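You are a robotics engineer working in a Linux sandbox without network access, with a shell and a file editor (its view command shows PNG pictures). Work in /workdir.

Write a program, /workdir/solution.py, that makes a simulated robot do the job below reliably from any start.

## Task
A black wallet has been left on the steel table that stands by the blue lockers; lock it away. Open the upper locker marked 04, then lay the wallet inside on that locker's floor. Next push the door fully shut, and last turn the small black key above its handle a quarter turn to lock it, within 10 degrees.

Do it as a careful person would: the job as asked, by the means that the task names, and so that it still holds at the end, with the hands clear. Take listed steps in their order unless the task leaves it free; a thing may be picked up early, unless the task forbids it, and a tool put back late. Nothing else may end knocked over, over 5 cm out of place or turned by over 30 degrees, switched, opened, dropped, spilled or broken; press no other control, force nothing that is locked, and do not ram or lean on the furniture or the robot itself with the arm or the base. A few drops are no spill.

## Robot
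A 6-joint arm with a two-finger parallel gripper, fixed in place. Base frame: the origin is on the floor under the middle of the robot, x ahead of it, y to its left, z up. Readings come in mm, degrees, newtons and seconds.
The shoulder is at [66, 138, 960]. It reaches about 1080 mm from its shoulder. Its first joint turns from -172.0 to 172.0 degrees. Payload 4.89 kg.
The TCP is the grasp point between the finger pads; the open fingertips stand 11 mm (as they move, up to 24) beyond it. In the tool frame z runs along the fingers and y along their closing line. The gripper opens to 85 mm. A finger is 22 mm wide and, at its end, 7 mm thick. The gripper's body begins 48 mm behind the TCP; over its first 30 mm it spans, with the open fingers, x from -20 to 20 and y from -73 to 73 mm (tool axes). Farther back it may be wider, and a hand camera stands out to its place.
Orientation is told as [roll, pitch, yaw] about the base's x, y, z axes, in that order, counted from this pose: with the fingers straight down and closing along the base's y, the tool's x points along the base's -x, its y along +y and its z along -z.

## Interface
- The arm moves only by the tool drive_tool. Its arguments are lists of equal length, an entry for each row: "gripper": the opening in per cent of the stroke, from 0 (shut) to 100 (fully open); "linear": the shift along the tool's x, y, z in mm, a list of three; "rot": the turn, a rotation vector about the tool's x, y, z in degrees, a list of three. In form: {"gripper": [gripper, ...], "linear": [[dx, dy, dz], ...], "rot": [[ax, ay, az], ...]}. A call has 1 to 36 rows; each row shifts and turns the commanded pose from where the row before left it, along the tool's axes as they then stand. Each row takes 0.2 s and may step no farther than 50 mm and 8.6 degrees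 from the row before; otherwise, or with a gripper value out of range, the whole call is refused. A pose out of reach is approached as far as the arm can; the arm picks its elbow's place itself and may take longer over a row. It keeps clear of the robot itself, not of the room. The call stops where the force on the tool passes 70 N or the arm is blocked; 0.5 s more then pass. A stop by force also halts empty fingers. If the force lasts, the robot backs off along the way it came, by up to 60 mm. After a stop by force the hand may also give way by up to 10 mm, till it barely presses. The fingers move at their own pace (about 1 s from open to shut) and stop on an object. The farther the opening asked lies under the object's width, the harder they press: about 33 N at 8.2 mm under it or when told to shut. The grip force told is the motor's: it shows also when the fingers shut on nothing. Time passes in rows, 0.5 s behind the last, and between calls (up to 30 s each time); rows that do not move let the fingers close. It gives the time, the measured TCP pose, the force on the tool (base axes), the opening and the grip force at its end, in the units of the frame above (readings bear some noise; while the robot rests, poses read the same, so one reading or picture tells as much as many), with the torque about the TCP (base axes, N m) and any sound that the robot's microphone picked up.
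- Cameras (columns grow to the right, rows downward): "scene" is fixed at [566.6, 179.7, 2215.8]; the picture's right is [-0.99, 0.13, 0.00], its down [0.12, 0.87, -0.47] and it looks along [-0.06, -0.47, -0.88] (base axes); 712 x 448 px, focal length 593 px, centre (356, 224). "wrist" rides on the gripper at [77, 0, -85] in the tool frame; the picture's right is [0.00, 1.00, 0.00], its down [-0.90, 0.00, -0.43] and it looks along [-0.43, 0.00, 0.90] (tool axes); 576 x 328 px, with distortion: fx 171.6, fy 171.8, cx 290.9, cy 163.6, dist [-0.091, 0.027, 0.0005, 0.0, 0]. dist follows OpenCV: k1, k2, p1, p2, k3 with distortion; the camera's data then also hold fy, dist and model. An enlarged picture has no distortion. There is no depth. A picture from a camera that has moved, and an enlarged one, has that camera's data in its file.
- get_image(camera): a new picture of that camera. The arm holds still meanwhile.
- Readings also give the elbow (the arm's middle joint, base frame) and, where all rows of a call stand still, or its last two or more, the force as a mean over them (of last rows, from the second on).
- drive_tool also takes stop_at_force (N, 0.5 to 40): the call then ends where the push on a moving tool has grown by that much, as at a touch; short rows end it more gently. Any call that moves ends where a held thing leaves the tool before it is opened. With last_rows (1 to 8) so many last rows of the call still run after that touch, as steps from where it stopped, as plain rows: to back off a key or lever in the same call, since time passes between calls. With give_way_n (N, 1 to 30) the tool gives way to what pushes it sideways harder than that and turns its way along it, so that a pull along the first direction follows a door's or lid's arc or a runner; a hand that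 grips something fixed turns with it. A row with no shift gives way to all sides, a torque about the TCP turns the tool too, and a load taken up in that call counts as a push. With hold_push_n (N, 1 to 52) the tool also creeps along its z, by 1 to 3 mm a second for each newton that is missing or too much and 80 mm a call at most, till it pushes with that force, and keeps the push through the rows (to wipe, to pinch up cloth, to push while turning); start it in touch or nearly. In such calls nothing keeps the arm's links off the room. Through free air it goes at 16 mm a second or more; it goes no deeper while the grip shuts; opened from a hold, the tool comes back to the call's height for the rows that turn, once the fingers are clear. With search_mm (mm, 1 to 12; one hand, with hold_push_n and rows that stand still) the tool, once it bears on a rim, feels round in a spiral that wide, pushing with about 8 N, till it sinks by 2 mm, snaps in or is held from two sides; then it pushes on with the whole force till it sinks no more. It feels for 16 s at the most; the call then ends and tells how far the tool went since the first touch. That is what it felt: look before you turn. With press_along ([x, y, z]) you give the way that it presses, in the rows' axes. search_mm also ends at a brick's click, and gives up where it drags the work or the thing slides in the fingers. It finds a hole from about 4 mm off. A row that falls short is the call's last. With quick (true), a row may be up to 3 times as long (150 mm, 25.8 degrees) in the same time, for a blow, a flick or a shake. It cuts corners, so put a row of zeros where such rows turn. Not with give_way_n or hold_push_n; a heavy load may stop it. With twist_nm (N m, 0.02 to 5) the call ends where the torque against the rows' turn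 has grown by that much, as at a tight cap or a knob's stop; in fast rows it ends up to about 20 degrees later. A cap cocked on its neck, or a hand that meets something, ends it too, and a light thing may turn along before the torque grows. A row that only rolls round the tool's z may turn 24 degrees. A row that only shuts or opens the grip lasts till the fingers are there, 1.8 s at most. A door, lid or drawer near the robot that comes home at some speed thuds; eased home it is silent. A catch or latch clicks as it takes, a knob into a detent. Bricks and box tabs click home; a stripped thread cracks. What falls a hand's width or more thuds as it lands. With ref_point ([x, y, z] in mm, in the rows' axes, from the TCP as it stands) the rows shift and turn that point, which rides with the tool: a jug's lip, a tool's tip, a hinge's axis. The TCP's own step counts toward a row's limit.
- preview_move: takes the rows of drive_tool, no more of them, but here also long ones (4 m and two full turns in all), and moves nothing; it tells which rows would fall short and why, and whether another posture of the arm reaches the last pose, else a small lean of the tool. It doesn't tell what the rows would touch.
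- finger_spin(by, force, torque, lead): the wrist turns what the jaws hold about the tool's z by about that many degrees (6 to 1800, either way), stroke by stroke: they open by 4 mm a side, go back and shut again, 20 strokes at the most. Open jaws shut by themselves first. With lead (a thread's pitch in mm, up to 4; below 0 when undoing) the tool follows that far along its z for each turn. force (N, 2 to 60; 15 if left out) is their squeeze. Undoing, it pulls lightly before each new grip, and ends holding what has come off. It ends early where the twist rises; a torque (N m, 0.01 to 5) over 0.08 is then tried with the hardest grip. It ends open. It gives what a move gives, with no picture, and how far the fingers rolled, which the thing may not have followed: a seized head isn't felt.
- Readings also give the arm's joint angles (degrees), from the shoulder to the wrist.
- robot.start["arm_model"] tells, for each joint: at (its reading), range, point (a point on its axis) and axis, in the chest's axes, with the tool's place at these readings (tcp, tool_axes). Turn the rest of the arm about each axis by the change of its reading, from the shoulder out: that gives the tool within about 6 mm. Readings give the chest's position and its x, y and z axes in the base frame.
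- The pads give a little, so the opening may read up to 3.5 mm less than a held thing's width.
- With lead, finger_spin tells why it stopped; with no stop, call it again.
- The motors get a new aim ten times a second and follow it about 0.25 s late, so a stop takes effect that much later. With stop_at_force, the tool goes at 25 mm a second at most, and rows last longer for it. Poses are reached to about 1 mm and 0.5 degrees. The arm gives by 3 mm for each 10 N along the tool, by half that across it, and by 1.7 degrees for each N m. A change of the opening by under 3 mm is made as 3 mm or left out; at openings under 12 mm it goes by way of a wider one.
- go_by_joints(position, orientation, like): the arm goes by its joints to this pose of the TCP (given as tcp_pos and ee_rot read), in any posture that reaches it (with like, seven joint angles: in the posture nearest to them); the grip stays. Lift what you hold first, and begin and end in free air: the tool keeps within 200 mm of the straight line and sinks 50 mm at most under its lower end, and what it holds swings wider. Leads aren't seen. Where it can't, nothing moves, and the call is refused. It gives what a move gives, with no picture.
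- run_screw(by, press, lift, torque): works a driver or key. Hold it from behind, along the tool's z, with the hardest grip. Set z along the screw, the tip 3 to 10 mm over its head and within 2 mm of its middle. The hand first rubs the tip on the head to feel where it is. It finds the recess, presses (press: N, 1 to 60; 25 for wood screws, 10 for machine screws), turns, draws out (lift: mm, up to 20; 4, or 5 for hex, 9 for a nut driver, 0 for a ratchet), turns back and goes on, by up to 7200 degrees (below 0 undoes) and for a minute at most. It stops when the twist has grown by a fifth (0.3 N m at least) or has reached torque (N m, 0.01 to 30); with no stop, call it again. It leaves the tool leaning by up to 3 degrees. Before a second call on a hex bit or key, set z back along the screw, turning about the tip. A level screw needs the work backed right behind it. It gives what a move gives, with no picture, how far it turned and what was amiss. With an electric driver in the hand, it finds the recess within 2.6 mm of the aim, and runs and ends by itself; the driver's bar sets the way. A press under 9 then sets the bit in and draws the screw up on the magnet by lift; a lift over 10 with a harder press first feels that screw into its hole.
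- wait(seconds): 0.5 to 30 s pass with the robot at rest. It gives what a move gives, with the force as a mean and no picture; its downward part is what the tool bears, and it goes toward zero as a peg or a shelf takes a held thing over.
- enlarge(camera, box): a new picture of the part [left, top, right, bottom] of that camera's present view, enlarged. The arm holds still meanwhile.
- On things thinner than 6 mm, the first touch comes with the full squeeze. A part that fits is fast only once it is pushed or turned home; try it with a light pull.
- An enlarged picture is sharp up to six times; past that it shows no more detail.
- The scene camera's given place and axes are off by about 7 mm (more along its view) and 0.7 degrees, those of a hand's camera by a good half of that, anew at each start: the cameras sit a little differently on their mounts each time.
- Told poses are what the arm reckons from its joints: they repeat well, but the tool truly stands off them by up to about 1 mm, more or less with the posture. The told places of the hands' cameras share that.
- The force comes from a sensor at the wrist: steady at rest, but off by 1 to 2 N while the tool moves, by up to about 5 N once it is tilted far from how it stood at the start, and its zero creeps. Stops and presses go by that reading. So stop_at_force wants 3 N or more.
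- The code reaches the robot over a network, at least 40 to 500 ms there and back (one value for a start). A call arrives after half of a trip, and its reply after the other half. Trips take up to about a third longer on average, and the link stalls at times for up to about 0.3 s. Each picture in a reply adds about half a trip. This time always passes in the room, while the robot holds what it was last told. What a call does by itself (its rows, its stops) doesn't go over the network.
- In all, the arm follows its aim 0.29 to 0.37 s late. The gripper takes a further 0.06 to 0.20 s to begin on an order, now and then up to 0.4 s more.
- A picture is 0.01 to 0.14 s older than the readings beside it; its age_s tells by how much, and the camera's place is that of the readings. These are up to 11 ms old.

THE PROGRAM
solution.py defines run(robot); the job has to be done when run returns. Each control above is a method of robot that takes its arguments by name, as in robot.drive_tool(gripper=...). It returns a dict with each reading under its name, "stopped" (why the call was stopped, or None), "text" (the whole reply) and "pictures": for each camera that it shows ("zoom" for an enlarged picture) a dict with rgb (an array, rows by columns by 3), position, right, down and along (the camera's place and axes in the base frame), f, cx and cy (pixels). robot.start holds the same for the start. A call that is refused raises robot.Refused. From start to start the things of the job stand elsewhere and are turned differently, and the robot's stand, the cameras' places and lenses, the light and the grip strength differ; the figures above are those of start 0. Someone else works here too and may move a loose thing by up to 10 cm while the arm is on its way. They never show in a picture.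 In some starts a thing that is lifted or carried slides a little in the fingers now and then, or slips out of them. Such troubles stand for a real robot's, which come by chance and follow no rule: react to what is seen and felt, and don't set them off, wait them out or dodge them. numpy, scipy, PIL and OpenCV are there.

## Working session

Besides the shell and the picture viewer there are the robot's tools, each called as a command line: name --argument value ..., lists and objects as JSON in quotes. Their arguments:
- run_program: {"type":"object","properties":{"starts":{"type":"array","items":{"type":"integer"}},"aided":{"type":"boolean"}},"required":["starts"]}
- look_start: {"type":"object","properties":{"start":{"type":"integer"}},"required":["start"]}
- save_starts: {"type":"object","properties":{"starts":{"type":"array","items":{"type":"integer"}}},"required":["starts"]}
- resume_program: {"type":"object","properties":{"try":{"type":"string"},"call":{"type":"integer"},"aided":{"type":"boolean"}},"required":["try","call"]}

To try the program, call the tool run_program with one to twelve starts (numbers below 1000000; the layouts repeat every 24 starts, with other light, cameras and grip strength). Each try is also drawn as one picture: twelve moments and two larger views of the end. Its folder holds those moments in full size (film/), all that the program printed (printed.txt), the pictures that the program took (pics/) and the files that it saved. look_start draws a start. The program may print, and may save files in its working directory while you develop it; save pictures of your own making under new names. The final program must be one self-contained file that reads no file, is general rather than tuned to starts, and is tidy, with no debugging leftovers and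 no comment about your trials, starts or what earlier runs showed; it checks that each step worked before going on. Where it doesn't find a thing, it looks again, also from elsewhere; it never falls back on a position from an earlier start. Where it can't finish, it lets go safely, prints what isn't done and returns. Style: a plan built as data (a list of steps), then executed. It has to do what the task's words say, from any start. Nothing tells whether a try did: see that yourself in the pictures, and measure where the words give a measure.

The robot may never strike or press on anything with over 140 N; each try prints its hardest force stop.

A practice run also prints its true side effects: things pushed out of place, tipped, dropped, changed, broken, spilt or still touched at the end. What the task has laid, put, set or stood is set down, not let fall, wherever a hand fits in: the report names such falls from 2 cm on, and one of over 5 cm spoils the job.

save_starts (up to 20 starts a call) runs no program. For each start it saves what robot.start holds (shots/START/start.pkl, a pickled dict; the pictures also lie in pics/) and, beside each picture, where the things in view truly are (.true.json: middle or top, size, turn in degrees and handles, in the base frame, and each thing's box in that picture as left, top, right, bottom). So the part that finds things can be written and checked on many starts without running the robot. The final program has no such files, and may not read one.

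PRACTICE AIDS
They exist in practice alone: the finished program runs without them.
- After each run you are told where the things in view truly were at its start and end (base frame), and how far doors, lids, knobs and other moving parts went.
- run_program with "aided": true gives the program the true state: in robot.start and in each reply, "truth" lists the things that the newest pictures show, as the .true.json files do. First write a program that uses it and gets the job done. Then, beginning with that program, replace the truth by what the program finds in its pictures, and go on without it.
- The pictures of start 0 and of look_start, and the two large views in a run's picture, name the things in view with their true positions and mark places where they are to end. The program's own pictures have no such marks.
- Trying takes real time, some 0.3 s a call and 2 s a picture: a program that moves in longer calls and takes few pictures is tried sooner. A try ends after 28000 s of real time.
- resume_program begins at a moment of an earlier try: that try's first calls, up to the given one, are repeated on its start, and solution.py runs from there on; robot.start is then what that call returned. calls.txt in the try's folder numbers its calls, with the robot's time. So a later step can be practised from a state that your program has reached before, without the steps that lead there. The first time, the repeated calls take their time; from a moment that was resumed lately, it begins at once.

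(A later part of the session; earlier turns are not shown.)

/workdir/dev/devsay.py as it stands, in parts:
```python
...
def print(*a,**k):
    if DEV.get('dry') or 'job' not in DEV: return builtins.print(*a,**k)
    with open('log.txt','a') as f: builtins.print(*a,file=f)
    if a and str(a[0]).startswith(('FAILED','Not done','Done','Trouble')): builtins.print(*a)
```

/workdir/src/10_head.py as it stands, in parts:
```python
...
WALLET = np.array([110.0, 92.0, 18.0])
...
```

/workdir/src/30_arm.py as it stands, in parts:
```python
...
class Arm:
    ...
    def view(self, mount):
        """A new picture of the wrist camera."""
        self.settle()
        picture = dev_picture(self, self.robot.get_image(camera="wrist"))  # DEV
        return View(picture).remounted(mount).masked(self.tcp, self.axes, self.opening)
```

```bash
cd /workdir; cut -c1-230 runs/013_start0/log.txt | head -220
```

```text
## find the lockers
   FRAME rough [819.02, -220.26, -46.7] err [-2.26, 5.58, -1.7] 0.9601439404479918
## bend the wrist to face them
   route 2 14 room 60 ends 75 60
  5.3 p[-226.3, -71.3, 1310.8] e[94.0, 19.3, -66.2] F[2.5, -1.0, -1.1] T[-0.09, 0.34, -0.01] o85.1/0 q[-52, -2, 84, 54, 22, -7]  
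  7.4 p[-140.9, -82.1, 1470.2] e[72.1, -18.9, -66.5] F[2.2, -2.2, -3.2] T[-0.24, 0.48, -0.07] o85.1/0 q[-52, -2, 84, 53, -22, -7] joints 
## measure the doors
   choose x=-150 y=-110 z=1160 yaw=0 pitch=0 room 51 door ball11 at11 q [-21.0, 2.0, 106.0, 19.0, -116.0, 84.0]
   route 4 20 room 45 ends 58 85
  16.2 p[-149.7, -98.1, 1159.8] e[-1.5, -0.1, 84.3] F[-0.9, -1.5, -3.5] T[0.58, -0.13, 0.02] o0.0/26 q[-20, 2, 106, 19, -116, 84]  
  17.4 p[-148.6, -99.5, 1159.4] e[-1.9, 0.4, 83.9] F[-1.0, -1.1, -3.5] T[0.59, -0.07, 0.0] o0.0/25 q[-20, 2, 106, 18, -117, 84]  
  18.5 p[-148.7, -101.2, 1160.6] e[-1.4, -0.1, 84.3] F[-1.2, -1.2, -3.6] T[0.6, -0.08, 0.01] o0.0/25 q[-21, 2, 107, 19, -116, 84]  
  23.4 p[-148.6, -99.5, 1160.5] e[-1.7, 0.0, -0.0] F[-0.9, -1.5, -3.7] T[0.18, 0.62, 0.01] o0.0/25 q[-20, 2, 106, 18, -116, 0]  
  28.4 p[-148.5, -99.7, 1159.2] e[-2.0, -0.1, -84.4] F[-0.8, -1.6, -3.8] T[-0.61, 0.25, 0.01] o0.0/25 q[-20, 2, 106, 19, -117, -84]  
   FRAME seen [813.02, -222.57, -44.94] err [2.05, -0.39, 0.06] 520
  34.3 p[-148.2, -100.3, 1160.5] e[-1.8, 0.1, 0.3] F[-1.3, -1.3, -3.9] T[0.14, 0.63, 0.01] o0.0/26 q[-20, 2, 106, 18, -116, 0]  
  36.0 p[-42.9, -110.3, 1160.0] e[-1.5, -0.0, -0.2] F[-1.1, -2.1, -3.8] T[0.23, 0.62, -0.0] o0.0/25 q[-27, 13, 94, 17, -110, 0]  
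  39.4 p[-24.6, -109.9, 1159.7] e[-1.7, 0.0, -0.1] F[-1.6, -2.1, -3.8] T[0.26, 0.62, 0.0] o0.0/25 q[-28, 15, 92, 16, -109, 0] {'stop_at_force': 4} stopped in row 13: the force on the tool changed by as much as was asked; the comma
  41.0 p[-111.0, -101.1, 1160.2] e[-1.7, 0.0, -0.1] F[-1.1, -1.3, -3.7] T[0.15, 0.61, 0.03] o0.0/26 q[-23, 6, 102, 18, -114, 0]  
   FRAME felt [811.29, -220.74, -44.95] err [-0.47, -0.32, 0.05] (520, [-2.73, -0.26, -2.97, 0.14, 0.35, -0.03], [734.1402499871206, -298.03094394405065, 1159.7109958776764])
## pull door 04 ajar
   choose pitch=2 tilt=-0 yaw=6 lag=12 room 30 handle ball3 at16 q [-48.0, -7.0, 87.0, -12.0, -80.0, -0.0]
   route 6 9 room 33 ends 85 35
  46.0 p[-107.3, -233.9, 1339.6] e[6.6, 1.8, 0.1] F[-0.9, -1.5, -3.4] T[0.13, 0.58, 0.01] o45.1/0 q[-48, -7, 87, -11, -80, 0]  
  47.1 p[-107.1, -233.1, 1340.5] e[6.5, 2.1, -0.2] F[-0.8, -1.5, -3.4] T[0.15, 0.59, 0.01] o45.1/0 q[-48, -7, 87, -12, -80, 0]  
  49.1 p[-42.6, -226.2, 1338.4] e[6.4, 1.8, 0.1] F[-0.6, -1.9, -3.3] T[0.19, 0.55, -0.0] o45.1/0 q[-47, 2, 79, -11, -82, 0]  
  50.8 p[-42.3, -226.3, 1338.2] e[6.5, 1.8, 0.2] F[-1.9, -0.9, -3.3] T[0.17, 0.77, 0.07] o11.2/33 q[-47, 2, 79, -11, -82, 0]  mean force: [-1.63, -0.51, -3.21]
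  58.0 p[-190.7, -131.2, 1337.9] e[-26.7, 1.5, 0.2] F[-3.3, -4.7, -1.0] T[0.14, 0.7, 0.25] o11.2/33 q[-11, 7, 74, -12, -151, 3]  
  59.8 p[-190.2, -130.4, 1337.1] e[-26.3, 1.7, -0.3] F[-1.7, -1.7, -3.8] T[0.33, 0.63, 0.02] o44.9/0 q[-11, 7, 74, -12, -150, 3]  mean force: [-3.35, -0.2, -3.26]
  61.2 p[-238.9, -106.3, 1338.7] e[-26.2, 1.7, -0.2] F[-1.8, -2.1, -4.3] T[0.36, 0.69, 0.02] o44.9/0 q[-4, 6, 75, -13, -157, 4]  
   DOOR view4 expected 45 best 37.0 with prior 45.0 true 45.0
## swing the door wide open
   choose height=1198 pitch=1 tilt=0 first=78 last=101 roll=64 room 30 door ball4 at1 q [-65.0, -7.0, 109.0, 10.0, -37.0, 63.0]
   route 11 37 room 20 ends 21 27
  73.7 p[-177.8, -257.0, 1050.4] e[29.5, 17.0, 102.3] F[0.6, -1.1, -2.2] T[0.37, -0.17, 0.03] o0.0/26 q[-70, -4, 120, -1, -39, 80]  
  76.6 p[-133.1, -229.0, 1196.0] e[32.9, 1.0, 64.4] F[0.7, -2.0, -3.0] T[0.56, 0.05, -0.02] o0.0/27 q[-65, -7, 109, 10, -37, 63]  
  77.7 p[-131.4, -229.2, 1196.9] e[32.9, 1.0, 64.5] F[0.7, -1.8, -3.0] T[0.55, 0.05, -0.01] o0.0/26 q[-65, -7, 109, 10, -37, 63]  
   DOOR view5 expected 45 best 45.0 with prior 45.0 true 45.0
  87.0 p[-249.7, -47.6, 1196.7] e[13.1, 1.0, 64.4] F[-0.3, -2.3, -3.5] T[0.66, 0.05, 0.0] o0.0/27 q[-15, -10, 111, 10, -107, 65]  
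  88.2 p[-247.4, -76.4, 1196.9] e[12.3, 1.6, 64.6] F[0.1, -1.6, -3.2] T[0.54, 0.09, 0.01] o0.0/26 q[-19, -12, 113, 9, -103, 65]  
   DOOR view6 expected 87 best 84.0 with prior 85.0 true 86.5
## slide the wallet over the table's edge
   choose x=-80 y=-560 z=1060 yaw=-10 pitch=45 room 57 self q [-81.0, 18.0, 81.0, -39.0, -72.0, -19.0]
   route 2 17 room 1 ends 1 57
  94.7 p[-79.0, -560.1, 1061.9] e[-10.0, 44.9, -0.3] F[-0.8, -0.2, -1.6] T[0.04, 0.28, 0.03] o85.1/0 q[-81, 18, 81, -39, -72, -19]  
  95.9 p[-80.1, -561.1, 1059.9] e[-10.1, 44.9, -0.4] F[-0.6, -0.6, -1.7] T[0.11, 0.26, 0.03] o85.1/0 q[-81, 18, 81, -38, -72, -20]  
   WALLET view7 0.68 [83.5, -746.0, 889.0] 39 0.75 true ([84.1, -745.8, 889.0], 38, 0)
   choose y=-450 yaw=0 room 34 joint q [-85.0, 1.0, 126.0, 11.0, -53.0, 74.0]
  102.2 p[-80.0, -560.9, 1059.7] e[-9.9, 45.1, -0.1] F[-0.6, -0.6, -1.6] T[0.1, 0.26, 0.04] o0.0/27 q[-81, 18, 81, -39, -72, -19]  mean force: [-0.94, 0.27, -1.51]
   choose yaw=0 pitch=42 roll=0 room 44 self q [-93.0, 46.0, 48.0, -49.0, -56.0, -37.0]
   route 2 7 room 44 ends 56 44
  105.3 p[3.6, -746.1, 1003.3] e[0.1, 42.1, 0.3] F[-0.5, -0.5, -2.1] T[0.04, 0.3, 0.05] o0.0/26 q[-93, 46, 48, -49, -56, -37]  
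  106.4 p[4.9, -746.0, 1004.3] e[-0.0, 42.0, 0.2] F[-1.3, -0.3, -1.6] T[0.01, 0.35, 0.04] o0.0/27 q[-93, 46, 48, -50, -56, -36]  
   WALLET view8 0.69 [83.5, -746.0, 889.0] 39 0.78 true ([84.1, -745.8, 889.0], 38, 0)
  111.3 p[79.8, -745.4, 940.4] e[-0.3, 41.9, -0.2] F[-0.8, -0.8, -1.7] T[0.09, 0.32, 0.03] o0.0/27 q[-88, 60, 32, -49, -60, -32]  
  116.1 p[79.8, -746.0, 922.0] e[-0.3, 41.8, -0.2] F[-0.4, -0.7, 0.1] T[0.04, 0.23, 0.03] o0.0/23 q[-88, 60, 34, -47, -59, -32] {'stop_at_force': 4} stopped in row 13: the force on the tool changed by as much as was asked; the com
   WALLET view9 0.69 [86.0, -746.0, 889.0] 36 0.77 true ([84.1, -745.8, 889.0], 38, 0)
  125.6 p[-65.5, -468.5, 921.8] e[-0.5, 41.6, -0.4] F[0.3, -3.5, 4.7] T[0.09, 0.35, 0.01] o0.0/23 q[-74, 23, 98, -15, -69, -20] {'hold_push_n': np.float64(5.4), 'press_along': [-0.7454759996828623, -0.0023266325105688046, 0.666528
   WALLET view10 0.67 [-54.7, -470.7, 889.0] 48 0.77 true ([-56.3, -472.0, 889.0], 47, 0)
  129.5 p[-79.5, -447.8, 921.7] e[-0.3, 41.5, -0.4] F[0.8, -2.4, 4.5] T[0.13, 0.38, 0.06] o0.0/23 q[-72, 20, 101, -13, -70, -19] {'hold_push_n': np.float64(5.4), 'press_along': [-0.747798090498532, -0.005793775663010703, 0.6639009
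   WALLET view11 0.65 [-69.0, -450.0, 889.0] 48 0.77 true ([-71.2, -451.5, 889.0], 48, 0)
  133.2 p[-79.7, -447.0, 949.6] e[-0.4, 41.9, -0.3] F[-0.6, -0.5, -1.9] T[0.04, 0.33, 0.04] o0.0/27 q[-72, 19, 99, -18, -70, -19]  
## pick up the wallet
   choose yaw=0 room 34 joint q [-85.0, 1.0, 126.0, 11.0, -53.0, 74.0]
   route 8 23 room 32 ends 32 44
  139.6 p[-161.7, -451.6, 978.6] e[0.3, 19.8, 90.0] F[-0.9, -1.6, -2.6] T[0.47, -0.2, 0.04] o49.9/0 q[-85, 1, 126, 11, -52, 74]  
  140.7 p[-162.7, -450.2, 979.4] e[0.3, 19.9, 90.0] F[-0.7, -1.1, -2.8] T[0.5, -0.13, 0.03] o49.9/0 q[-85, 0, 126, 11, -52, 74]  
   WALLET view12 0.69 [-70.5, -450.0, 889.0] 48 0.78 true ([-71.2, -451.5, 889.0], 48, 0)
  146.2 p[-143.3, -450.1, 888.1] e[0.0, 0.1, 90.3] F[-0.9, -2.2, -3.6] T[0.6, -0.26, -0.01] o49.9/0 q[-84, 21, 140, 70, -51, 90]  
  147.3 p[-141.7, -450.7, 889.3] e[0.0, 0.2, 90.2] F[-1.2, -1.8, -4.0] T[0.64, -0.2, -0.01] o49.9/0 q[-84, 20, 139, 70, -51, 90]  
  150.0 p[-117.1, -451.1, 889.3] e[0.0, 0.1, 90.2] F[-1.6, -1.7, -4.0] T[0.65, -0.2, -0.01] o49.9/0 q[-81, 22, 135, 68, -54, 90] {'stop_at_force': 6} 
  151.8 p[-117.3, -451.1, 888.8] e[0.0, 0.0, 89.9] F[-1.3, -2.0, -3.9] T[0.59, -0.22, -0.0] o17.2/32 q[-81, 23, 136, 68, -54, 90]  mean force: [-2.28, -0.29, -3.86]
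  154.0 p[-116.8, -450.3, 964.4] e[0.0, 0.0, 89.9] F[-0.9, -1.9, -4.8] T[0.62, -0.2, 0.01] o17.2/33 q[-81, 10, 133, 53, -54, 90]  
   CHECK view13 o17.2 held [0.1, 0.2, 45.5] ([-71.2, -450.0, 964.0], 48, 0) key 0.0
## set the wallet on the locker's floor
   choose y=-135 yaw=0 side=-10 high=0 swing=0 room 18 lowlk ball8 at6 q [-28.0, 14.0, 126.0, 51.0, -107.0, 90.0]
   route 8 17 room 39 ends 73 39
  161.2 p[-145.0, -144.8, 969.0] e[-0.2, 0.4, 90.1] F[-1.1, -2.3, -4.2] T[0.54, -0.28, -0.0] o17.2/33 q[-28, 14, 126, 50, -107, 90]  
  162.3 p[-145.7, -145.7, 969.1] e[-0.2, -0.3, 90.0] F[-1.1, -1.8, -4.4] T[0.55, -0.23, 0.02] o17.2/33 q[-28, 14, 126, 51, -107, 90]  
   CHECK view14 o17.2 held [0.5, 0.2, 46.0] ([-99.2, -146.0, 969.0], 48, 0) key 0.0
  166.1 p[-27.0, -135.5, 968.9] e[0.3, -0.1, 90.0] F[-1.6, -1.6, -4.2] T[0.52, -0.18, -0.01] o17.2/33 q[-32, 26, 109, 45, -103, 90]  
  167.3 p[-27.2, -135.4, 969.1] e[0.3, -0.2, 90.0] F[-1.5, -1.6, -4.1] T[0.52, -0.19, -0.01] o17.2/33 q[-32, 26, 109, 45, -103, 90]  
  171.4 p[-27.4, -134.8, 943.3] e[0.3, -0.4, 90.0] F[-0.9, -1.9, -2.7] T[0.65, -0.24, 0.01] o17.2/33 q[-31, 28, 110, 49, -103, 90] {'stop_at_force': 3} stopped in row 16: the force on the tool changed by as much as was asked; the 
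   CHECK view15 o17.2 held [-0.3, -0.3, 45.8] ([18.9, -134.1, 944.0], 48, 0) key 0.0
  175.2 p[-27.4, -134.9, 943.6] e[0.3, -0.1, 90.0] F[-1.3, -1.4, -3.7] T[0.61, -0.16, 0.01] o70.8/0 q[-31, 28, 110, 48, -103, 90]  mean force: [-1.7, -0.23, -3.27]
  177.0 p[-82.5, -135.3, 958.7] e[0.3, -0.1, 90.0] F[-0.8, -1.5, -3.9] T[0.65, -0.16, 0.03] o70.8/0 q[-30, 22, 118, 49, -105, 90]  
## slide the wallet in
   choose x=-50 y=-140 z=1040 yaw=0 pitch=30 room 38 door ball5 at0 q [-32.0, 20.0, 87.0, -14.0, -101.0, 6.0]
   route 8 22 room 19 ends 19 38
  183.1 p[-50.7, -139.4, 1039.9] e[-0.6, 30.3, -0.4] F[-1.1, -0.8, -2.5] T[0.07, 0.46, 0.04] o85.1/0 q[-32, 20, 86, -14, -102, 7]  
  184.2 p[-50.0, -140.4, 1039.8] e[0.1, 29.8, 0.1] F[-1.0, -1.0, -2.1] T[0.09, 0.39, 0.04] o85.1/0 q[-32, 20, 87, -14, -101, 6]  
   WALLET view16 0.61 [20.5, -134.0, 944.0] 48 0.79 true ([18.9, -134.1, 944.0], 48, 0)
  189.5 p[-50.1, -140.4, 1039.7] e[0.1, 29.8, 0.1] F[-1.0, -0.8, -2.2] T[0.07, 0.4, 0.04] o0.0/21 q[-32, 20, 87, -14, -101, 6]  mean force: [-1.35, 0.1, -2.12]
   choose yaw=12 pitch=21 roll=-14 room 29 lowlk ball2 at7 q [-41.0, 11.0, 105.0, 5.0, -82.0, -17.0]
   route 2 5 room 44 ends 44 59
  192.0 p[-82.2, -162.8, 1025.1] e[12.6, 21.2, -14.2] F[0.1, -1.1, -2.1] T[0.01, 0.37, 0.04] o0.0/22 q[-41, 11, 105, 5, -82, -17]  
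  193.1 p[-81.0, -162.2, 1024.1] e[12.6, 21.2, -14.1] F[-0.1, -1.1, -2.0] T[0.02, 0.39, 0.03] o0.0/22 q[-41, 11, 105, 5, -82, -17]  
   WALLET view17 0.71 [20.5, -135.0, 944.0] 48 0.80 true ([18.9, -134.1, 944.0], 48, 0)
  198.1 p[9.4, -142.9, 990.7] e[12.6, 21.3, -14.1] F[-0.1, -0.8, -1.9] T[-0.02, 0.34, 0.01] o0.0/21 q[-39, 25, 92, 5, -84, -17]  
  202.8 p[9.5, -143.3, 972.4] e[12.7, 21.0, -14.1] F[-0.1, -1.2, -0.2] T[0.02, 0.33, 0.02] o0.0/21 q[-39, 26, 93, 8, -84, -17] {'stop_at_force': 4} stopped in row 13: the force on the tool changed by as much as was asked; the comm
   WALLET view18 0.59 [23.5, -133.0, 944.0] 48 0.71 true ([19.7, -134.8, 944.0], 48, 0)
  207.6 p[78.3, -135.6, 971.9] e[12.6, 20.7, -14.2] F[-3.3, -2.1, 6.3] T[-0.04, 0.56, 0.02] o0.0/22 q[-39, 34, 80, 3, -84, -17] {'hold_push_n': np.float64(5.3), 'press_along': [-0.9048270524660196, -0.22877104660010159, 0.35909861
   WALLET view19 0.52 [91.1, -124.9, 944.0] 45 0.65 true ([87.5, -126.3, 944.0], 44, 0)
  211.5 p[99.6, -132.4, 972.1] e[12.7, 20.7, -14.1] F[-3.8, -1.4, 6.3] T[-0.06, 0.56, 0.06] o0.0/21 q[-39, 37, 75, 1, -84, -16] {'hold_push_n': np.float64(5.3), 'press_along': [-0.907044014291465, -0.22869589633542026, 0.353510032
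   WALLET view20 0.52 [112.0, -122.0, 944.0] 45 0.65 true ([108.8, -123.5, 944.0], 45, 0)
  215.2 p[100.8, -132.4, 998.3] e[12.6, 21.2, -14.4] F[-0.4, -1.1, -2.7] T[-0.02, 0.49, 0.03] o0.0/21 q[-39, 36, 72, -3, -84, -17]  
   choose x=-50 y=-140 z=1040 yaw=0 pitch=30 room 38 door ball5 at0 q [-32.0, 20.0, 87.0, -14.0, -101.0, 6.0]
   route 2 5 room 19 ends 19 38
  217.4 p[-50.8, -140.3, 1039.5] e[0.1, 29.7, -0.1] F[-0.7, -1.3, -1.9] T[0.14, 0.35, 0.04] o85.1/0 q[-32, 20, 87, -13, -101, 6]  
  218.5 p[-50.7, -140.4, 1039.9] e[0.2, 30.0, 0.5] F[-0.8, -0.9, -2.0] T[0.1, 0.37, 0.04] o85.1/0 q[-32, 20, 87, -14, -101, 7]  
   WALLET view21 0.66 [110.0, -124.0, 944.0] 45 0.78 true ([108.8, -123.5, 944.0], 45, 0)
## push the door shut
  223.7 p[-50.7, -140.4, 1039.9] e[0.2, 30.0, 0.5] F[-0.8, -1.1, -2.1] T[0.13, 0.37, 0.05] o0.0/23 q[-32, 20, 87, -14, -101, 7]  mean force: [-1.34, -0.15, -2.07]
   choose height=1173 pitch=2 end_pitch=-3 first=72 last=-0 roll=-12 room 32 j5s q [6.0, 16.0, 85.0, 6.0, -157.0, -7.0]
   route 10 34 room 32 ends 44 32
  233.2 p[-248.8, 30.0, 1183.1] e[-15.3, 2.4, -12.6] F[-1.3, -1.7, -4.7] T[0.07, 0.76, 0.02] o0.0/24 q[6, 16, 85, 5, -156, -7]  
  234.3 p[-248.9, 29.7, 1182.0] e[-15.9, 2.3, -12.6] F[-1.3, -1.8, -3.7] T[0.12, 0.64, 0.01] o0.0/24 q[6, 17, 84, 5, -157, -7]  
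  242.4 p[-83.9, -209.5, 1176.7] e[-2.8, -2.2, -12.8] F[-2.0, -1.7, -3.5] T[0.07, 0.61, -0.01] o0.0/23 q[-38, 0, 107, 20, -100, -13]  
  243.5 p[-75.2, -212.1, 1176.8] e[-2.3, -2.6, -12.4] F[-1.5, -2.1, -4.0] T[0.1, 0.67, -0.01] o0.0/24 q[-39, 1, 106, 20, -98, -13]  
  250.7 p[-25.0, -225.2, 1173.8] e[-0.4, -2.4, -12.5] F[-2.3, -1.7, -4.0] T[0.03, 0.59, -0.01] o0.0/23 q[-43, 7, 101, 20, -93, -13] {'stop_at_force': 12} heard: click | stopped in row 31: the force on the tool changed by as much a
  252.9 p[-24.8, -225.1, 1174.0] e[-0.6, -2.2, -12.5] F[-14.9, -2.5, -2.9] T[0.05, 0.52, -0.02] o0.0/24 q[-42, 7, 101, 20, -93, -13] {'hold_push_n': 15, 'press_along': [-0.03910679566154309, -0.017423629310095418, 0.99908311750061
   note gap 0.2824035778385223
  254.2 p[-69.9, -225.5, 1173.4] e[-0.4, -2.5, -12.5] F[-0.8, -2.0, -3.9] T[0.1, 0.65, 0.01] o0.0/24 q[-42, 1, 107, 21, -93, -13]  
## turn the key
   choose yaw=0 room 24 handle ball4 at4 q [-43.0, 1.0, 66.0, -24.0, -92.0, -0.0]
   route 8 16 room 15 ends 46 15
  259.1 p[-88.1, -225.8, 1441.4] e[-0.1, -0.1, 0.1] F[-1.0, -2.0, -4.0] T[0.21, 0.66, 0.0] o34.8/0 q[-42, 1, 66, -23, -93, 0]  
  260.3 p[-87.5, -226.6, 1442.7] e[-0.1, -0.2, 0.0] F[-1.1, -2.1, -4.1] T[0.24, 0.66, 0.02] o34.8/0 q[-43, 1, 66, -23, -92, 0]  
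  262.4 p[-37.1, -226.1, 1441.2] e[0.4, 0.3, -0.3] F[-0.8, -1.6, -3.9] T[0.18, 0.64, -0.01] o34.8/0 q[-43, 8, 58, -24, -92, 0]  
  264.2 p[-37.2, -226.4, 1441.2] e[0.3, 0.2, -0.1] F[-0.9, -2.5, -3.8] T[0.17, 0.84, 0.09] o4.0/30 q[-43, 8, 58, -24, -92, 0]  mean force: [-2.14, -0.7, -3.61]
  269.9 p[-37.0, -227.3, 1442.4] e[-0.1, 0.0, -91.0] F[-4.2, -6.7, -3.4] T[-0.51, -0.06, 0.69] o4.4/30 q[-43, 8, 58, -24, -92, -91] {'twist_nm': 1.5} 
   CHECK view22 o4.4 held [112.5, -496.5, 145.0] ([108.8, -123.5, 944.0], 45, 0) key 90.0
  272.3 p[-36.9, -227.4, 1442.4] e[-0.0, 0.1, -91.1] F[-0.9, -1.5, -3.6] T[-0.6, 0.14, 0.01] o34.8/0 q[-43, 8, 58, -24, -92, -91]  mean force: [-1.81, -0.36, -3.73]
  273.9 p[-106.1, -226.1, 1442.1] e[0.0, -0.1, -92.2] F[-0.7, -2.1, -3.6] T[-0.61, 0.24, 0.02] o34.8/0 q[-42, -2, 68, -24, -93, -92]  
   CHECK view23 o34.8 held [121.4, -494.2, 213.4] ([108.8, -123.5, 944.0], 45, 0) key 90.0
Done: the wallet is locked in locker 04.
```

View /workdir/runs/013_start0/film.png

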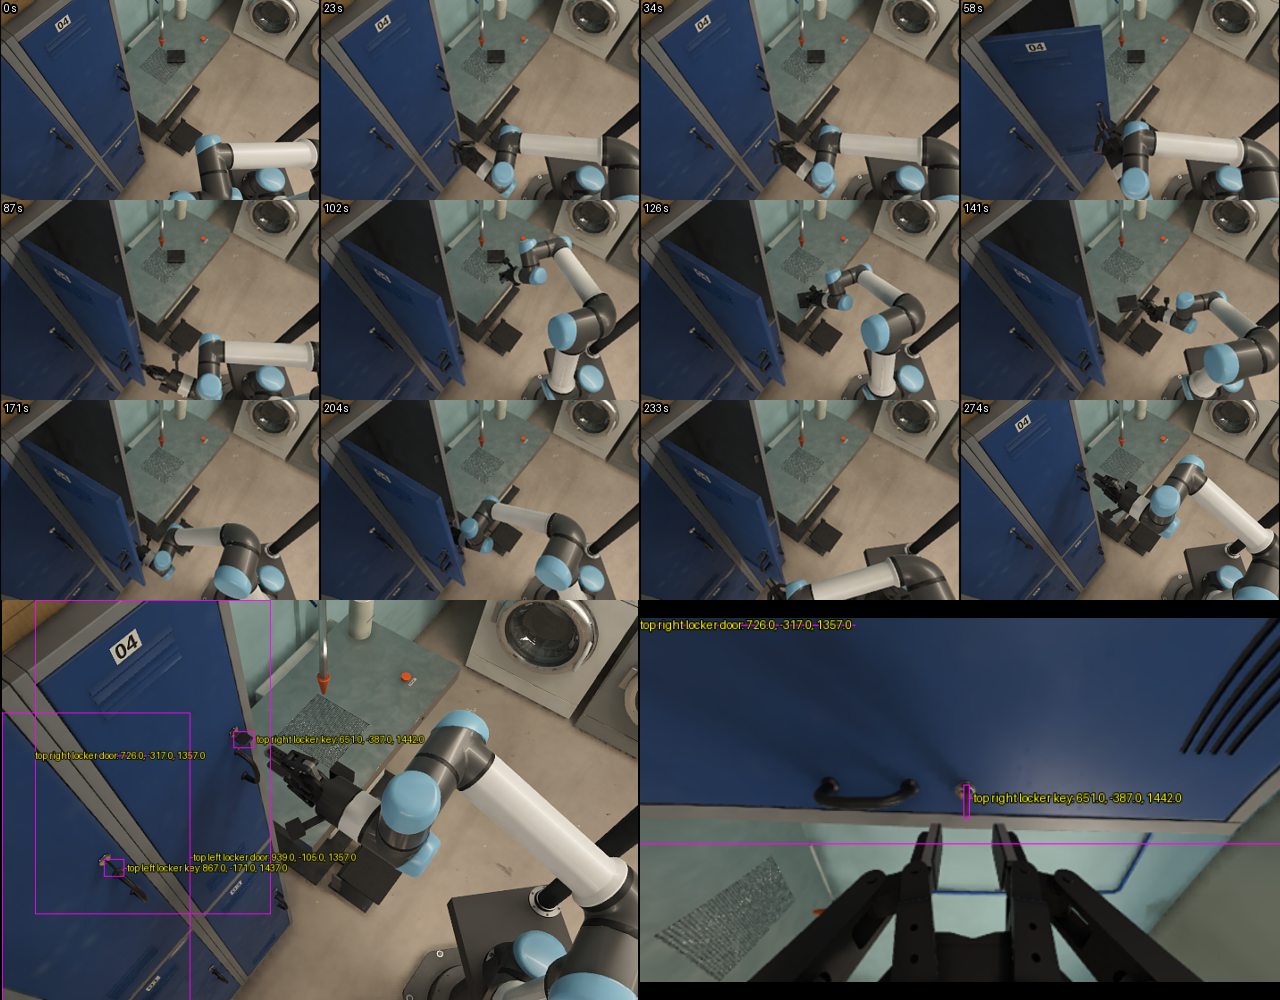

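run_program --starts '[1,6,20,3,5,9]' --aided true

```text
start 1: the program ran to its end; ended at 293 s after 128 calls; force stops 0; side effects: none; picture: runs/014_start1/film.png
truly, at the start (base frame, mm): top right locker door middle [588.0, 139.0, 1357.0], turned to 0.0 degrees (shut 0.0, open 105.0); wallet middle [751.0, -388.0, 889.0], turned 12.0 degrees; top right locker key middle [584.0, 42.0, 1437.0], turned to 0.0 degrees (shut 90.0, open 0.0); top left locker door middle [588.0, 439.0, 1357.0], turned to 0.0 degrees (shut 0.0, open 105.0)
truly, at the end (base frame, mm): top right locker door middle [588.0, 139.0, 1357.0], turned to 0.0 degrees (shut 0.0, open 105.0); top right locker key middle [584.0, 36.0, 1442.0], turned to 90.0 degrees (shut 90.0, open 0.0); top left locker key middle [584.0, 342.0, 1437.0], turned to 0.0 degrees (shut 90.0, open 0.0); top left locker door middle [588.0, 439.0, 1357.0], turned to 0.0 degrees (shut 0.0, open 105.0)
truly, parts that move: top right locker door turns from 0 (shut) to 105 (open) degrees: 0 at the start, 0 to 86.8 on the way, 0 at the end; top right locker key turns from 90 (shut) to 0 (open) degrees: 0 at the start, 0 to 90 on the way, 90 at the end; top left locker door turns from 0 (shut) to 105 (open) degrees: 0 at the start, 0 to 0 on the way, 0 at the end; top left locker key turns from 90 (shut) to 0 (open) degrees: 0 at the start, 0 to 0 on the way, 0 at the end; spotting table spray button slides from 0 (shut) to 4 (open) mm: -0 at the start, -0 to -0 on the way, -0 at the end; bottom right locker key turns from 90 (shut) to 0 (open) degrees: 0 at the start, 0 to 0 on the way, 0 at the end; bottom left locker key turns from 90 (shut) to 0 (open) degrees: 0 at the start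, 0 to 0 on the way, 0 at the end
Done: the wallet is locked in locker 04.

start 6: the program ran to its end; ended at 301 s after 122 calls; force stops 0; side effects: none; picture: runs/014_start6/film.png
truly, at the start (base frame, mm): top right locker door middle [588.0, 39.0, 1357.0], turned to 0.0 degrees (shut 0.0, open 105.0); wallet middle [755.0, -357.0, 889.0], turned 150.0 degrees; top right locker key middle [584.0, -58.0, 1437.0], turned to 0.0 degrees (shut 90.0, open 0.0); top left locker door middle [588.0, 339.0, 1357.0], turned to 0.0 degrees (shut 0.0, open 105.0)
truly, at the end (base frame, mm): top right locker door middle [588.0, 39.0, 1357.0], turned to 0.0 degrees (shut 0.0, open 105.0); top right locker key middle [584.0, -64.0, 1442.0], turned to 90.0 degrees (shut 90.0, open 0.0); top left locker key middle [584.0, 242.0, 1437.0], turned to 0.0 degrees (shut 90.0, open 0.0); top left locker door middle [588.0, 339.0, 1357.0], turned to 0.0 degrees (shut 0.0, open 105.0)
truly, parts that move: top right locker door turns from 0 (shut) to 105 (open) degrees: 0 at the start, 0 to 86.8 on the way, 0 at the end; top right locker key turns from 90 (shut) to 0 (open) degrees: 0 at the start, 0 to 90 on the way, 90 at the end; top left locker door turns from 0 (shut) to 105 (open) degrees: 0 at the start, 0 to 0 on the way, 0 at the end; top left locker key turns from 90 (shut) to 0 (open) degrees: 0 at the start, 0 to 0 on the way, 0 at the end; spotting table spray button slides from 0 (shut) to 4 (open) mm: -0 at the start, -0 to -0 on the way, -0 at the end; bottom right locker key turns from 90 (shut) to 0 (open) degrees: 0 at the start, 0 to 0 on the way, 0 at the end; bottom left locker key turns from 90 (shut) to 0 (open) degrees: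 0 at the start, 0 to 0 on the way, 0 at the end
Done: the wallet is locked in locker 04.

start 20: the program ran to its end; ended at 242 s after 119 calls; force stops 0; side effects: none; picture: runs/014_start20/film.png
truly, at the start (base frame, mm): top right locker door middle [726.0, -176.0, 1357.0], turned to 0.0 degrees (shut 0.0, open 105.0); wallet middle [542.0, -651.0, 889.0], turned 20.0 degrees; top right locker key middle [655.0, -242.0, 1437.0], turned to 0.0 degrees (shut 90.0, open 0.0)
truly, at the end (base frame, mm): top right locker door middle [726.0, -176.0, 1357.0], turned to 0.0 degrees (shut 0.0, open 105.0); top right locker key middle [651.0, -246.0, 1442.0], turned to 90.0 degrees (shut 90.0, open 0.0); top left locker key middle [867.0, -30.0, 1437.0], turned to 0.0 degrees (shut 90.0, open 0.0); top left locker door middle [939.0, 37.0, 1357.0], turned to 0.0 degrees (shut 0.0, open 105.0)
truly, parts that move: top right locker door turns from 0 (shut) to 105 (open) degrees: 0 at the start, 0 to 86.9 on the way, 0 at the end; top right locker key turns from 90 (shut) to 0 (open) degrees: 0 at the start, 0 to 90 on the way, 90 at the end; top left locker key turns from 90 (shut) to 0 (open) degrees: 0 at the start, 0 to 0 on the way, 0 at the end; top left locker door turns from 0 (shut) to 105 (open) degrees: 0 at the start, 0 to 0 on the way, 0 at the end; spotting table spray button slides from 0 (shut) to 4 (open) mm: -0 at the start, -0 to -0 on the way, -0 at the end; bottom right locker key turns from 90 (shut) to 0 (open) degrees: 0 at the start, 0 to 0 on the way, 0 at the end; bottom left locker key turns from 90 (shut) to 0 (open) degrees: 0 at the start, 0 to 0 on the way, 0 at the end
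Done: the wallet is locked in locker 04.

start 3: the program ran to its end; ended at 261 s after 121 calls; force stops 0; side effects: none; picture: runs/014_start3/film.png
truly, at the start (base frame, mm): top right locker door middle [638.0, 189.0, 1357.0], turned to 0.0 degrees (shut 0.0, open 105.0); wallet middle [679.0, -368.0, 889.0], turned -97.0 degrees; top right locker key middle [634.0, 92.0, 1437.0], turned to 0.0 degrees (shut 90.0, open 0.0); top left locker key middle [634.0, 392.0, 1437.0], turned to 0.0 degrees (shut 90.0, open 0.0); top left locker door middle [638.0, 489.0, 1357.0], turned to 0.0 degrees (shut 0.0, open 105.0)
truly, at the end (base frame, mm): top right locker door middle [638.0, 189.0, 1357.0], turned to 0.0 degrees (shut 0.0, open 105.0); top right locker key middle [634.0, 86.0, 1442.0], turned to 90.0 degrees (shut 90.0, open 0.0); top left locker key middle [634.0, 392.0, 1437.0], turned to 0.0 degrees (shut 90.0, open 0.0); top left locker door middle [638.0, 489.0, 1357.0], turned to 0.0 degrees (shut 0.0, open 105.0)
truly, parts that move: top right locker door turns from 0 (shut) to 105 (open) degrees: 0 at the start, 0 to 86.7 on the way, 0 at the end; top right locker key turns from 90 (shut) to 0 (open) degrees: 0 at the start, 0 to 90 on the way, 90 at the end; top left locker key turns from 90 (shut) to 0 (open) degrees: 0 at the start, 0 to 0 on the way, 0 at the end; top left locker door turns from 0 (shut) to 105 (open) degrees: 0 at the start, 0 to 0 on the way, 0 at the end; spotting table spray button slides from 0 (shut) to 4 (open) mm: -0 at the start, -0 to -0 on the way, -0 at the end; bottom right locker key turns from 90 (shut) to 0 (open) degrees: 0 at the start, 0 to 0 on the way, 0 at the end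; bottom left locker key turns from 90 (shut) to 0 (open) degrees: 0 at the start, 0 to 0 on the way, 0 at the end
Done: the wallet is locked in locker 04.

start 5: the program ran to its end; ended at 237 s after 125 calls; force stops 0; side effects: none; picture: runs/014_start5/film.png
truly, at the start (base frame, mm): top right locker door middle [620.0, -352.0, 1357.0], turned to 0.0 degrees (shut 0.0, open 105.0); wallet middle [284.0, -687.0, 889.0], turned -30.0 degrees; top right locker key middle [549.0, -419.0, 1437.0], turned to 0.0 degrees (shut 90.0, open 0.0); top left locker door middle [832.0, -140.0, 1357.0], turned to 0.0 degrees (shut 0.0, open 105.0); top left locker key middle [761.0, -206.0, 1437.0], turned to 0.0 degrees (shut 90.0, open 0.0)
truly, at the end (base frame, mm): top right locker door middle [620.0, -352.0, 1357.0], turned to 0.0 degrees (shut 0.0, open 105.0); top right locker key middle [545.0, -423.0, 1442.0], turned to 90.0 degrees (shut 90.0, open 0.0); top left locker key middle [761.0, -206.0, 1437.0], turned to 0.0 degrees (shut 90.0, open 0.0); top left locker door middle [832.0, -140.0, 1357.0], turned to 0.0 degrees (shut 0.0, open 105.0)
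truly, parts that move: top right locker door turns from 0 (shut) to 105 (open) degrees: 0 at the start, 0 to 86.7 on the way, 0 at the end; top right locker key turns from 90 (shut) to 0 (open) degrees: 0 at the start, 0 to 90 on the way, 90 at the end; top left locker door turns from 0 (shut) to 105 (open) degrees: 0 at the start, 0 to 0 on the way, 0 at the end; top left locker key turns from 90 (shut) to 0 (open) degrees: 0 at the start, 0 to 0 on the way, 0 at the end; spotting table spray button slides from 0 (shut) to 4 (open) mm: -0 at the start, -0 to -0 on the way, -0 at the end; bottom right locker key turns from 90 (shut) to 0 (open) degrees: 0 at the start, 0 to 0 on the way, 0 at the end; bottom left locker key turns from 90 (shut) to 0 (open) degrees: 0 at the start, 0 to 0 on the way, 0 at the end
Done: the wallet is locked in locker 04.

start 9: the program ran to its end; ended at 248 s after 126 calls; force stops 0; side effects: none; picture: runs/014_start9/film.png
truly, at the start (base frame, mm): top right locker door middle [691.0, -352.0, 1357.0], turned to 0.0 degrees (shut 0.0, open 105.0); wallet middle [418.0, -805.0, 889.0], turned -83.0 degrees; top right locker key middle [619.0, -419.0, 1437.0], turned to 0.0 degrees (shut 90.0, open 0.0)
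truly, at the end (base frame, mm): top right locker door middle [691.0, -352.0, 1357.0], turned to 0.0 degrees (shut 0.0, open 105.0); top right locker key middle [615.0, -423.0, 1442.0], turned to 90.0 degrees (shut 90.0, open 0.0); top left locker key middle [832.0, -206.0, 1437.0], turned to 0.0 degrees (shut 90.0, open 0.0); top left locker door middle [903.0, -140.0, 1357.0], turned to 0.0 degrees (shut 0.0, open 105.0)
truly, parts that move: top right locker door turns from 0 (shut) to 105 (open) degrees: 0 at the start, 0 to 86.6 on the way, 0 at the end; top right locker key turns from 90 (shut) to 0 (open) degrees: 0 at the start, 0 to 90 on the way, 90 at the end; top left locker key turns from 90 (shut) to 0 (open) degrees: 0 at the start, 0 to 0 on the way, 0 at the end; top left locker door turns from 0 (shut) to 105 (open) degrees: 0 at the start, 0 to 0 on the way, 0 at the end; spotting table spray button slides from 0 (shut) to 4 (open) mm: -0 at the start, -0 to -0 on the way, -0 at the end; bottom right locker key turns from 90 (shut) to 0 (open) degrees: 0 at the start, 0 to 0 on the way, 0 at the end; bottom left locker key turns from 90 (shut) to 0 (open) degrees: 0 at the start, 0 to 0 on the way, 0 at the end
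Done: the wallet is locked in locker 04.
```

```bash
cd /workdir; for d in runs/013_* runs/014_*; do echo "== $d"; grep -E "FRAME (felt|rough)" $d/log.txt | cut -c1-90; grep -E "DOOR" $d/log.txt | awk '{printf "%s/%s/%s/%s  ", $4,$6,$9,$11} END {print ""}'; grep -E "note gap" $d/log.txt | cut -c1-20; grep -E "CHECK" $d/log.txt | head -3 | awk '{printf "%s %s%s%s  ", $3,$5,$6,$7} END {print ""}'; done
```

```text
== runs/013_start0
   FRAME rough [819.02, -220.26, -46.7] err [-2.26, 5.58, -1.7] 0.9601439404479918
   FRAME felt [811.29, -220.74, -44.95] err [-0.47, -0.32, 0.05] (520, [-2.73, -0.26, -2.9
45/37.0/45.0/45.0  45/45.0/45.0/45.0  87/84.0/85.0/86.5  
   note gap 0.282403
o17.2 [0.1,0.2,45.5]  o17.2 [0.5,0.2,46.0]  o17.2 [-0.3,-0.3,45.8]  
== runs/013_start2
   FRAME rough [672.69, 461.82, -0.7] err [-10.07, -6.17, -0.7] 0.9622211176660034
   FRAME felt [680.11, 467.76, 0.05] err [0.31, -0.24, 0.05] (559, [0.14, 4.81, -4.55, 0.2
45/19.0/45.0/44.9  45/45.0/45.0/44.9  87/84.0/85.0/86.6  
   note gap 0.535489
o17.2 [3.8,0.6,47.9]  o17.2 [5.1,0.3,47.7]  o17.2 [5.3,-0.0,47.1]  
== runs/013_start7
   FRAME rough [679.87, 66.7, -0.7] err [-2.9, -1.28, -0.7] 0.9808831482849979
   FRAME felt [679.97, 67.03, 0.12] err [0.45, -0.97, 0.12] (521, [-2.06, -1.69, -0.96, 0.
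45/44.0/45.0/44.6  45/45.0/45.0/44.6  87/87.0/87.0/86.9  
   note gap 0.447650
o17.2 [-1.6,0.2,46.5]  o17.2 [-2.1,0.4,46.7]  o17.2 [-1.6,-0.2,46.7]  
== runs/014_start1
   FRAME rough [576.0, 265.0, 0.0] err [-4.0, -3.0, 0.0] 0.9853583060964809
   FRAME felt [580.12, 268.86, 0.15] err [0.7, 0.86, 0.15] (526, [4.01, 3.53, -0.74, -0.17
45/46.0/45.0/45.1  45/45.0/45.0/45.1  87/89.0/87.0/86.8  
   note gap 0.584519
o17.2 [0.5,0.1,49.7]  o17.2 [1.1,0.3,50.1]  o17.2 [0.6,-0.3,50.0]  
== runs/014_start20
   FRAME rough [821.94, -84.21, -45.3] err [9.52, 3.35, -0.3] 0.9701178536782349
   FRAME felt [812.02, -79.0, -44.95] err [0.19, 0.02, 0.05] (483, [-1.7, -2.0, 0.91, 0.23
45/48.0/45.0/45.2  45/45.0/45.0/45.2  87/85.0/86.0/86.9  
   note gap 0.338705
o17.1 [3.4,0.0,48.0]  o17.1 [3.5,0.3,48.2]  o17.1 [3.3,-0.1,47.7]  
== runs/014_start3
   FRAME rough [629.0, 320.0, 0.0] err [-1.0, 2.0, 0.0] 0.9898509201151977
   FRAME felt [630.0, 317.78, 0.05] err [0.21, -0.22, 0.05] (520, [0.34, -2.23, -0.55, -0.
45/48.0/45.0/44.6  45/45.0/45.0/44.6  87/89.0/87.0/86.7  
   note gap 0.594787
o17.3 [-2.5,0.0,47.7]  o17.3 [-1.9,0.2,47.5]  o17.3 [-2.6,-0.3,47.8]  
== runs/014_start5
   FRAME rough [709.32, -254.74, -45.3] err [0.27, 3.24, -0.3] 0.9807315079745769
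   FRAME felt [704.6, -257.0, -44.95] err [-0.07, -1.7, 0.05] (514, [-0.88, 0.11, -5.31, 0
45/51.0/45.0/44.2  45/45.0/45.0/44.2  87/87.0/87.0/86.7  
   note gap 0.314919
o17.2 [-3.1,0.5,44.3]  o17.2 [-3.2,0.2,44.1]  o17.2 [-3.0,-0.3,44.3]  
== runs/014_start6
   FRAME rough [584.8, 168.89, -0.6] err [2.43, 0.9, -0.6] 0.9842355229483514
   FRAME felt [579.65, 169.13, 0.15] err [0.23, 1.13, 0.15] (503, [2.41, -1.6, -3.45, -0.1
45/37.0/45.0/45.1  45/46.0/45.0/45.1  87/89.0/88.0/86.8  
   note gap -1.12085
o17.1 [4.6,-0.1,48.9]  o17.1 [4.4,-0.3,49.7]  o17.1 [4.7,-0.5,48.8]  
== runs/014_start9
   FRAME rough [774.95, -260.4, -44.7] err [3.55, -3.85, 0.3] 0.9692689039181935
   FRAME felt [775.84, -256.49, -44.99] err [0.26, -0.46, 0.01] (484, [1.37, 4.94, 0.41, -
45/36.0/45.0/44.6  45/45.0/45.0/44.6  87/84.0/85.0/86.6  
   note gap 0.250161
o17.1 [2.3,0.7,45.4]  o17.1 [1.2,-0.5,45.8]  o17.1 [2.3,0.1,45.6]  
```

```bash
cd /workdir; cat > dev/wstat.py <<'EOF'
import re,sys,ast
import numpy as np
for d in sys.argv[1:]:
    out=[]
    for l in open(d+'/log.txt'):
        m=re.match(r'\s+WALLET view(\d+) ([\d.-]+) (\[.*?\]) (-?\d+) ([\d.-]+) true (.*)',l)
        if m:
            c=np.array(ast.literal_eval(m[3])); t=ast.literal_eval(m[6])
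            if t: 
                e=c-np.array(t[0]); out.append('%s:%.2f(%.0f,%.0f)'%(m[1],float(m[5]),e[0],e[1]))
            else: out.append('%s:%.2f[%.0f,%.0f]'%(m[1],float(m[5]),c[0],c[1]))
    print(d.split('/')[-1],' '.join(out))
EOF
python3 dev/wstat.py runs/013_* runs/014_*
```

```text
013_start0 7:0.75(-1,-0) 8:0.78(-1,-0) 9:0.77(2,-0) 10:0.77(2,1) 11:0.77(2,2) 12:0.78(1,2) 16:0.79(2,0) 17:0.80(2,-1) 18:0.71(4,2) 19:0.65(4,1) 20:0.65(3,2) 21:0.78(1,-0)
013_start2 7:0.73(1,0) 8:0.77(1,2) 9:0.69(1,2) 10:0.71(0,-3) 11:0.71(1,-2) 12:0.78(2,3) 16:0.75(2,-1) 17:0.76(2,1) 18:0.62(5,2) 19:0.61(3,3) 20:0.60(3,3) 21:0.71(2,-0)
013_start7 7:0.71(0,-1) 8:0.69(-2,-1) 9:0.70(8,1) 10:0.72(-3,-5) 11:0.71(2,-4) 12:0.71(-2,-5) 13:0.72(-3,-5) 14:0.73(3,-3) 18:0.77(-2,-2) 19:0.74(-2,-2) 20:0.69(-2,-5) 21:0.67(-2,-5) 22:0.68(-2,-6) 23:0.72(0,0)
014_start1 7:0.75(2,-0) 8:0.79(3,0) 9:0.71(4,2) 10:0.80(0,-1) 11:0.81(1,-1) 12:0.63(11,-5) 13:0.58(16,-7) 14:0.79(3,1) 18:0.73(0,0) 19:0.76(0,-2) 20:0.65(4,-1) 21:0.62(5,-1) 22:0.63(4,-0) 23:0.74(1,-1)
014_start20 7:0.77(1,2) 8:0.76(1,4) 9:0.79(1,3) 10:0.75(2,3) 11:0.75(2,3) 12:0.81(3,3) 16:0.77(2,4) 17:0.77(1,2) 18:0.70(2,4) 19:0.67(2,3) 20:0.69(2,3) 21:0.76(1,1)
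014_start3 7:0.76(-1,-0) 8:0.71(-1,-3) 9:0.68(2,-3) 10:0.72(1,-2) 11:0.72(0,-3) 12:0.78(3,-4) 16:0.75(-2,-1) 17:0.75(-1,-0) 18:0.71(0,-4) 19:0.69(-1,-4) 20:0.70(-0,-4) 21:0.70(0,1)
014_start5 7:0.69(0,-1) 8:0.68(-2,-2) 9:0.74(4,-4) 10:0.78(3,-3) 11:0.78(4,-4) 12:0.72(3,-4) 16:0.76(0,-1) 17:0.77(0,-2) 18:0.72(4,-2) 19:0.68(5,-1) 20:0.66(0,-3) 21:0.66(3,1) 22:0.65(4,-2) 23:0.76(2,-3)
014_start6 7:0.80(3,3) 8:0.72(0,2) 9:0.73(4,3) 10:0.75(4,1) 11:0.77(4,2) 12:0.79(4,3) 16:0.76(0,5) 17:0.75(0,5) 18:0.68(3,4) 19:0.64(3,2) 20:0.66(4,3) 21:0.79(2,3)
014_start9 7:0.72(0,-2) 8:0.73(1,-0) 9:0.70(2,-2) 10:0.75(3,-2) 11:0.77(3,-2) 12:0.75(4,2) 16:0.73(0,-1) 17:0.71(2,-1) 18:0.61(-1,-1) 19:0.60(1,1) 20:0.60(3,-4) 21:0.61(2,-4) 22:0.60(3,-5) 23:0.74(2,0)
```

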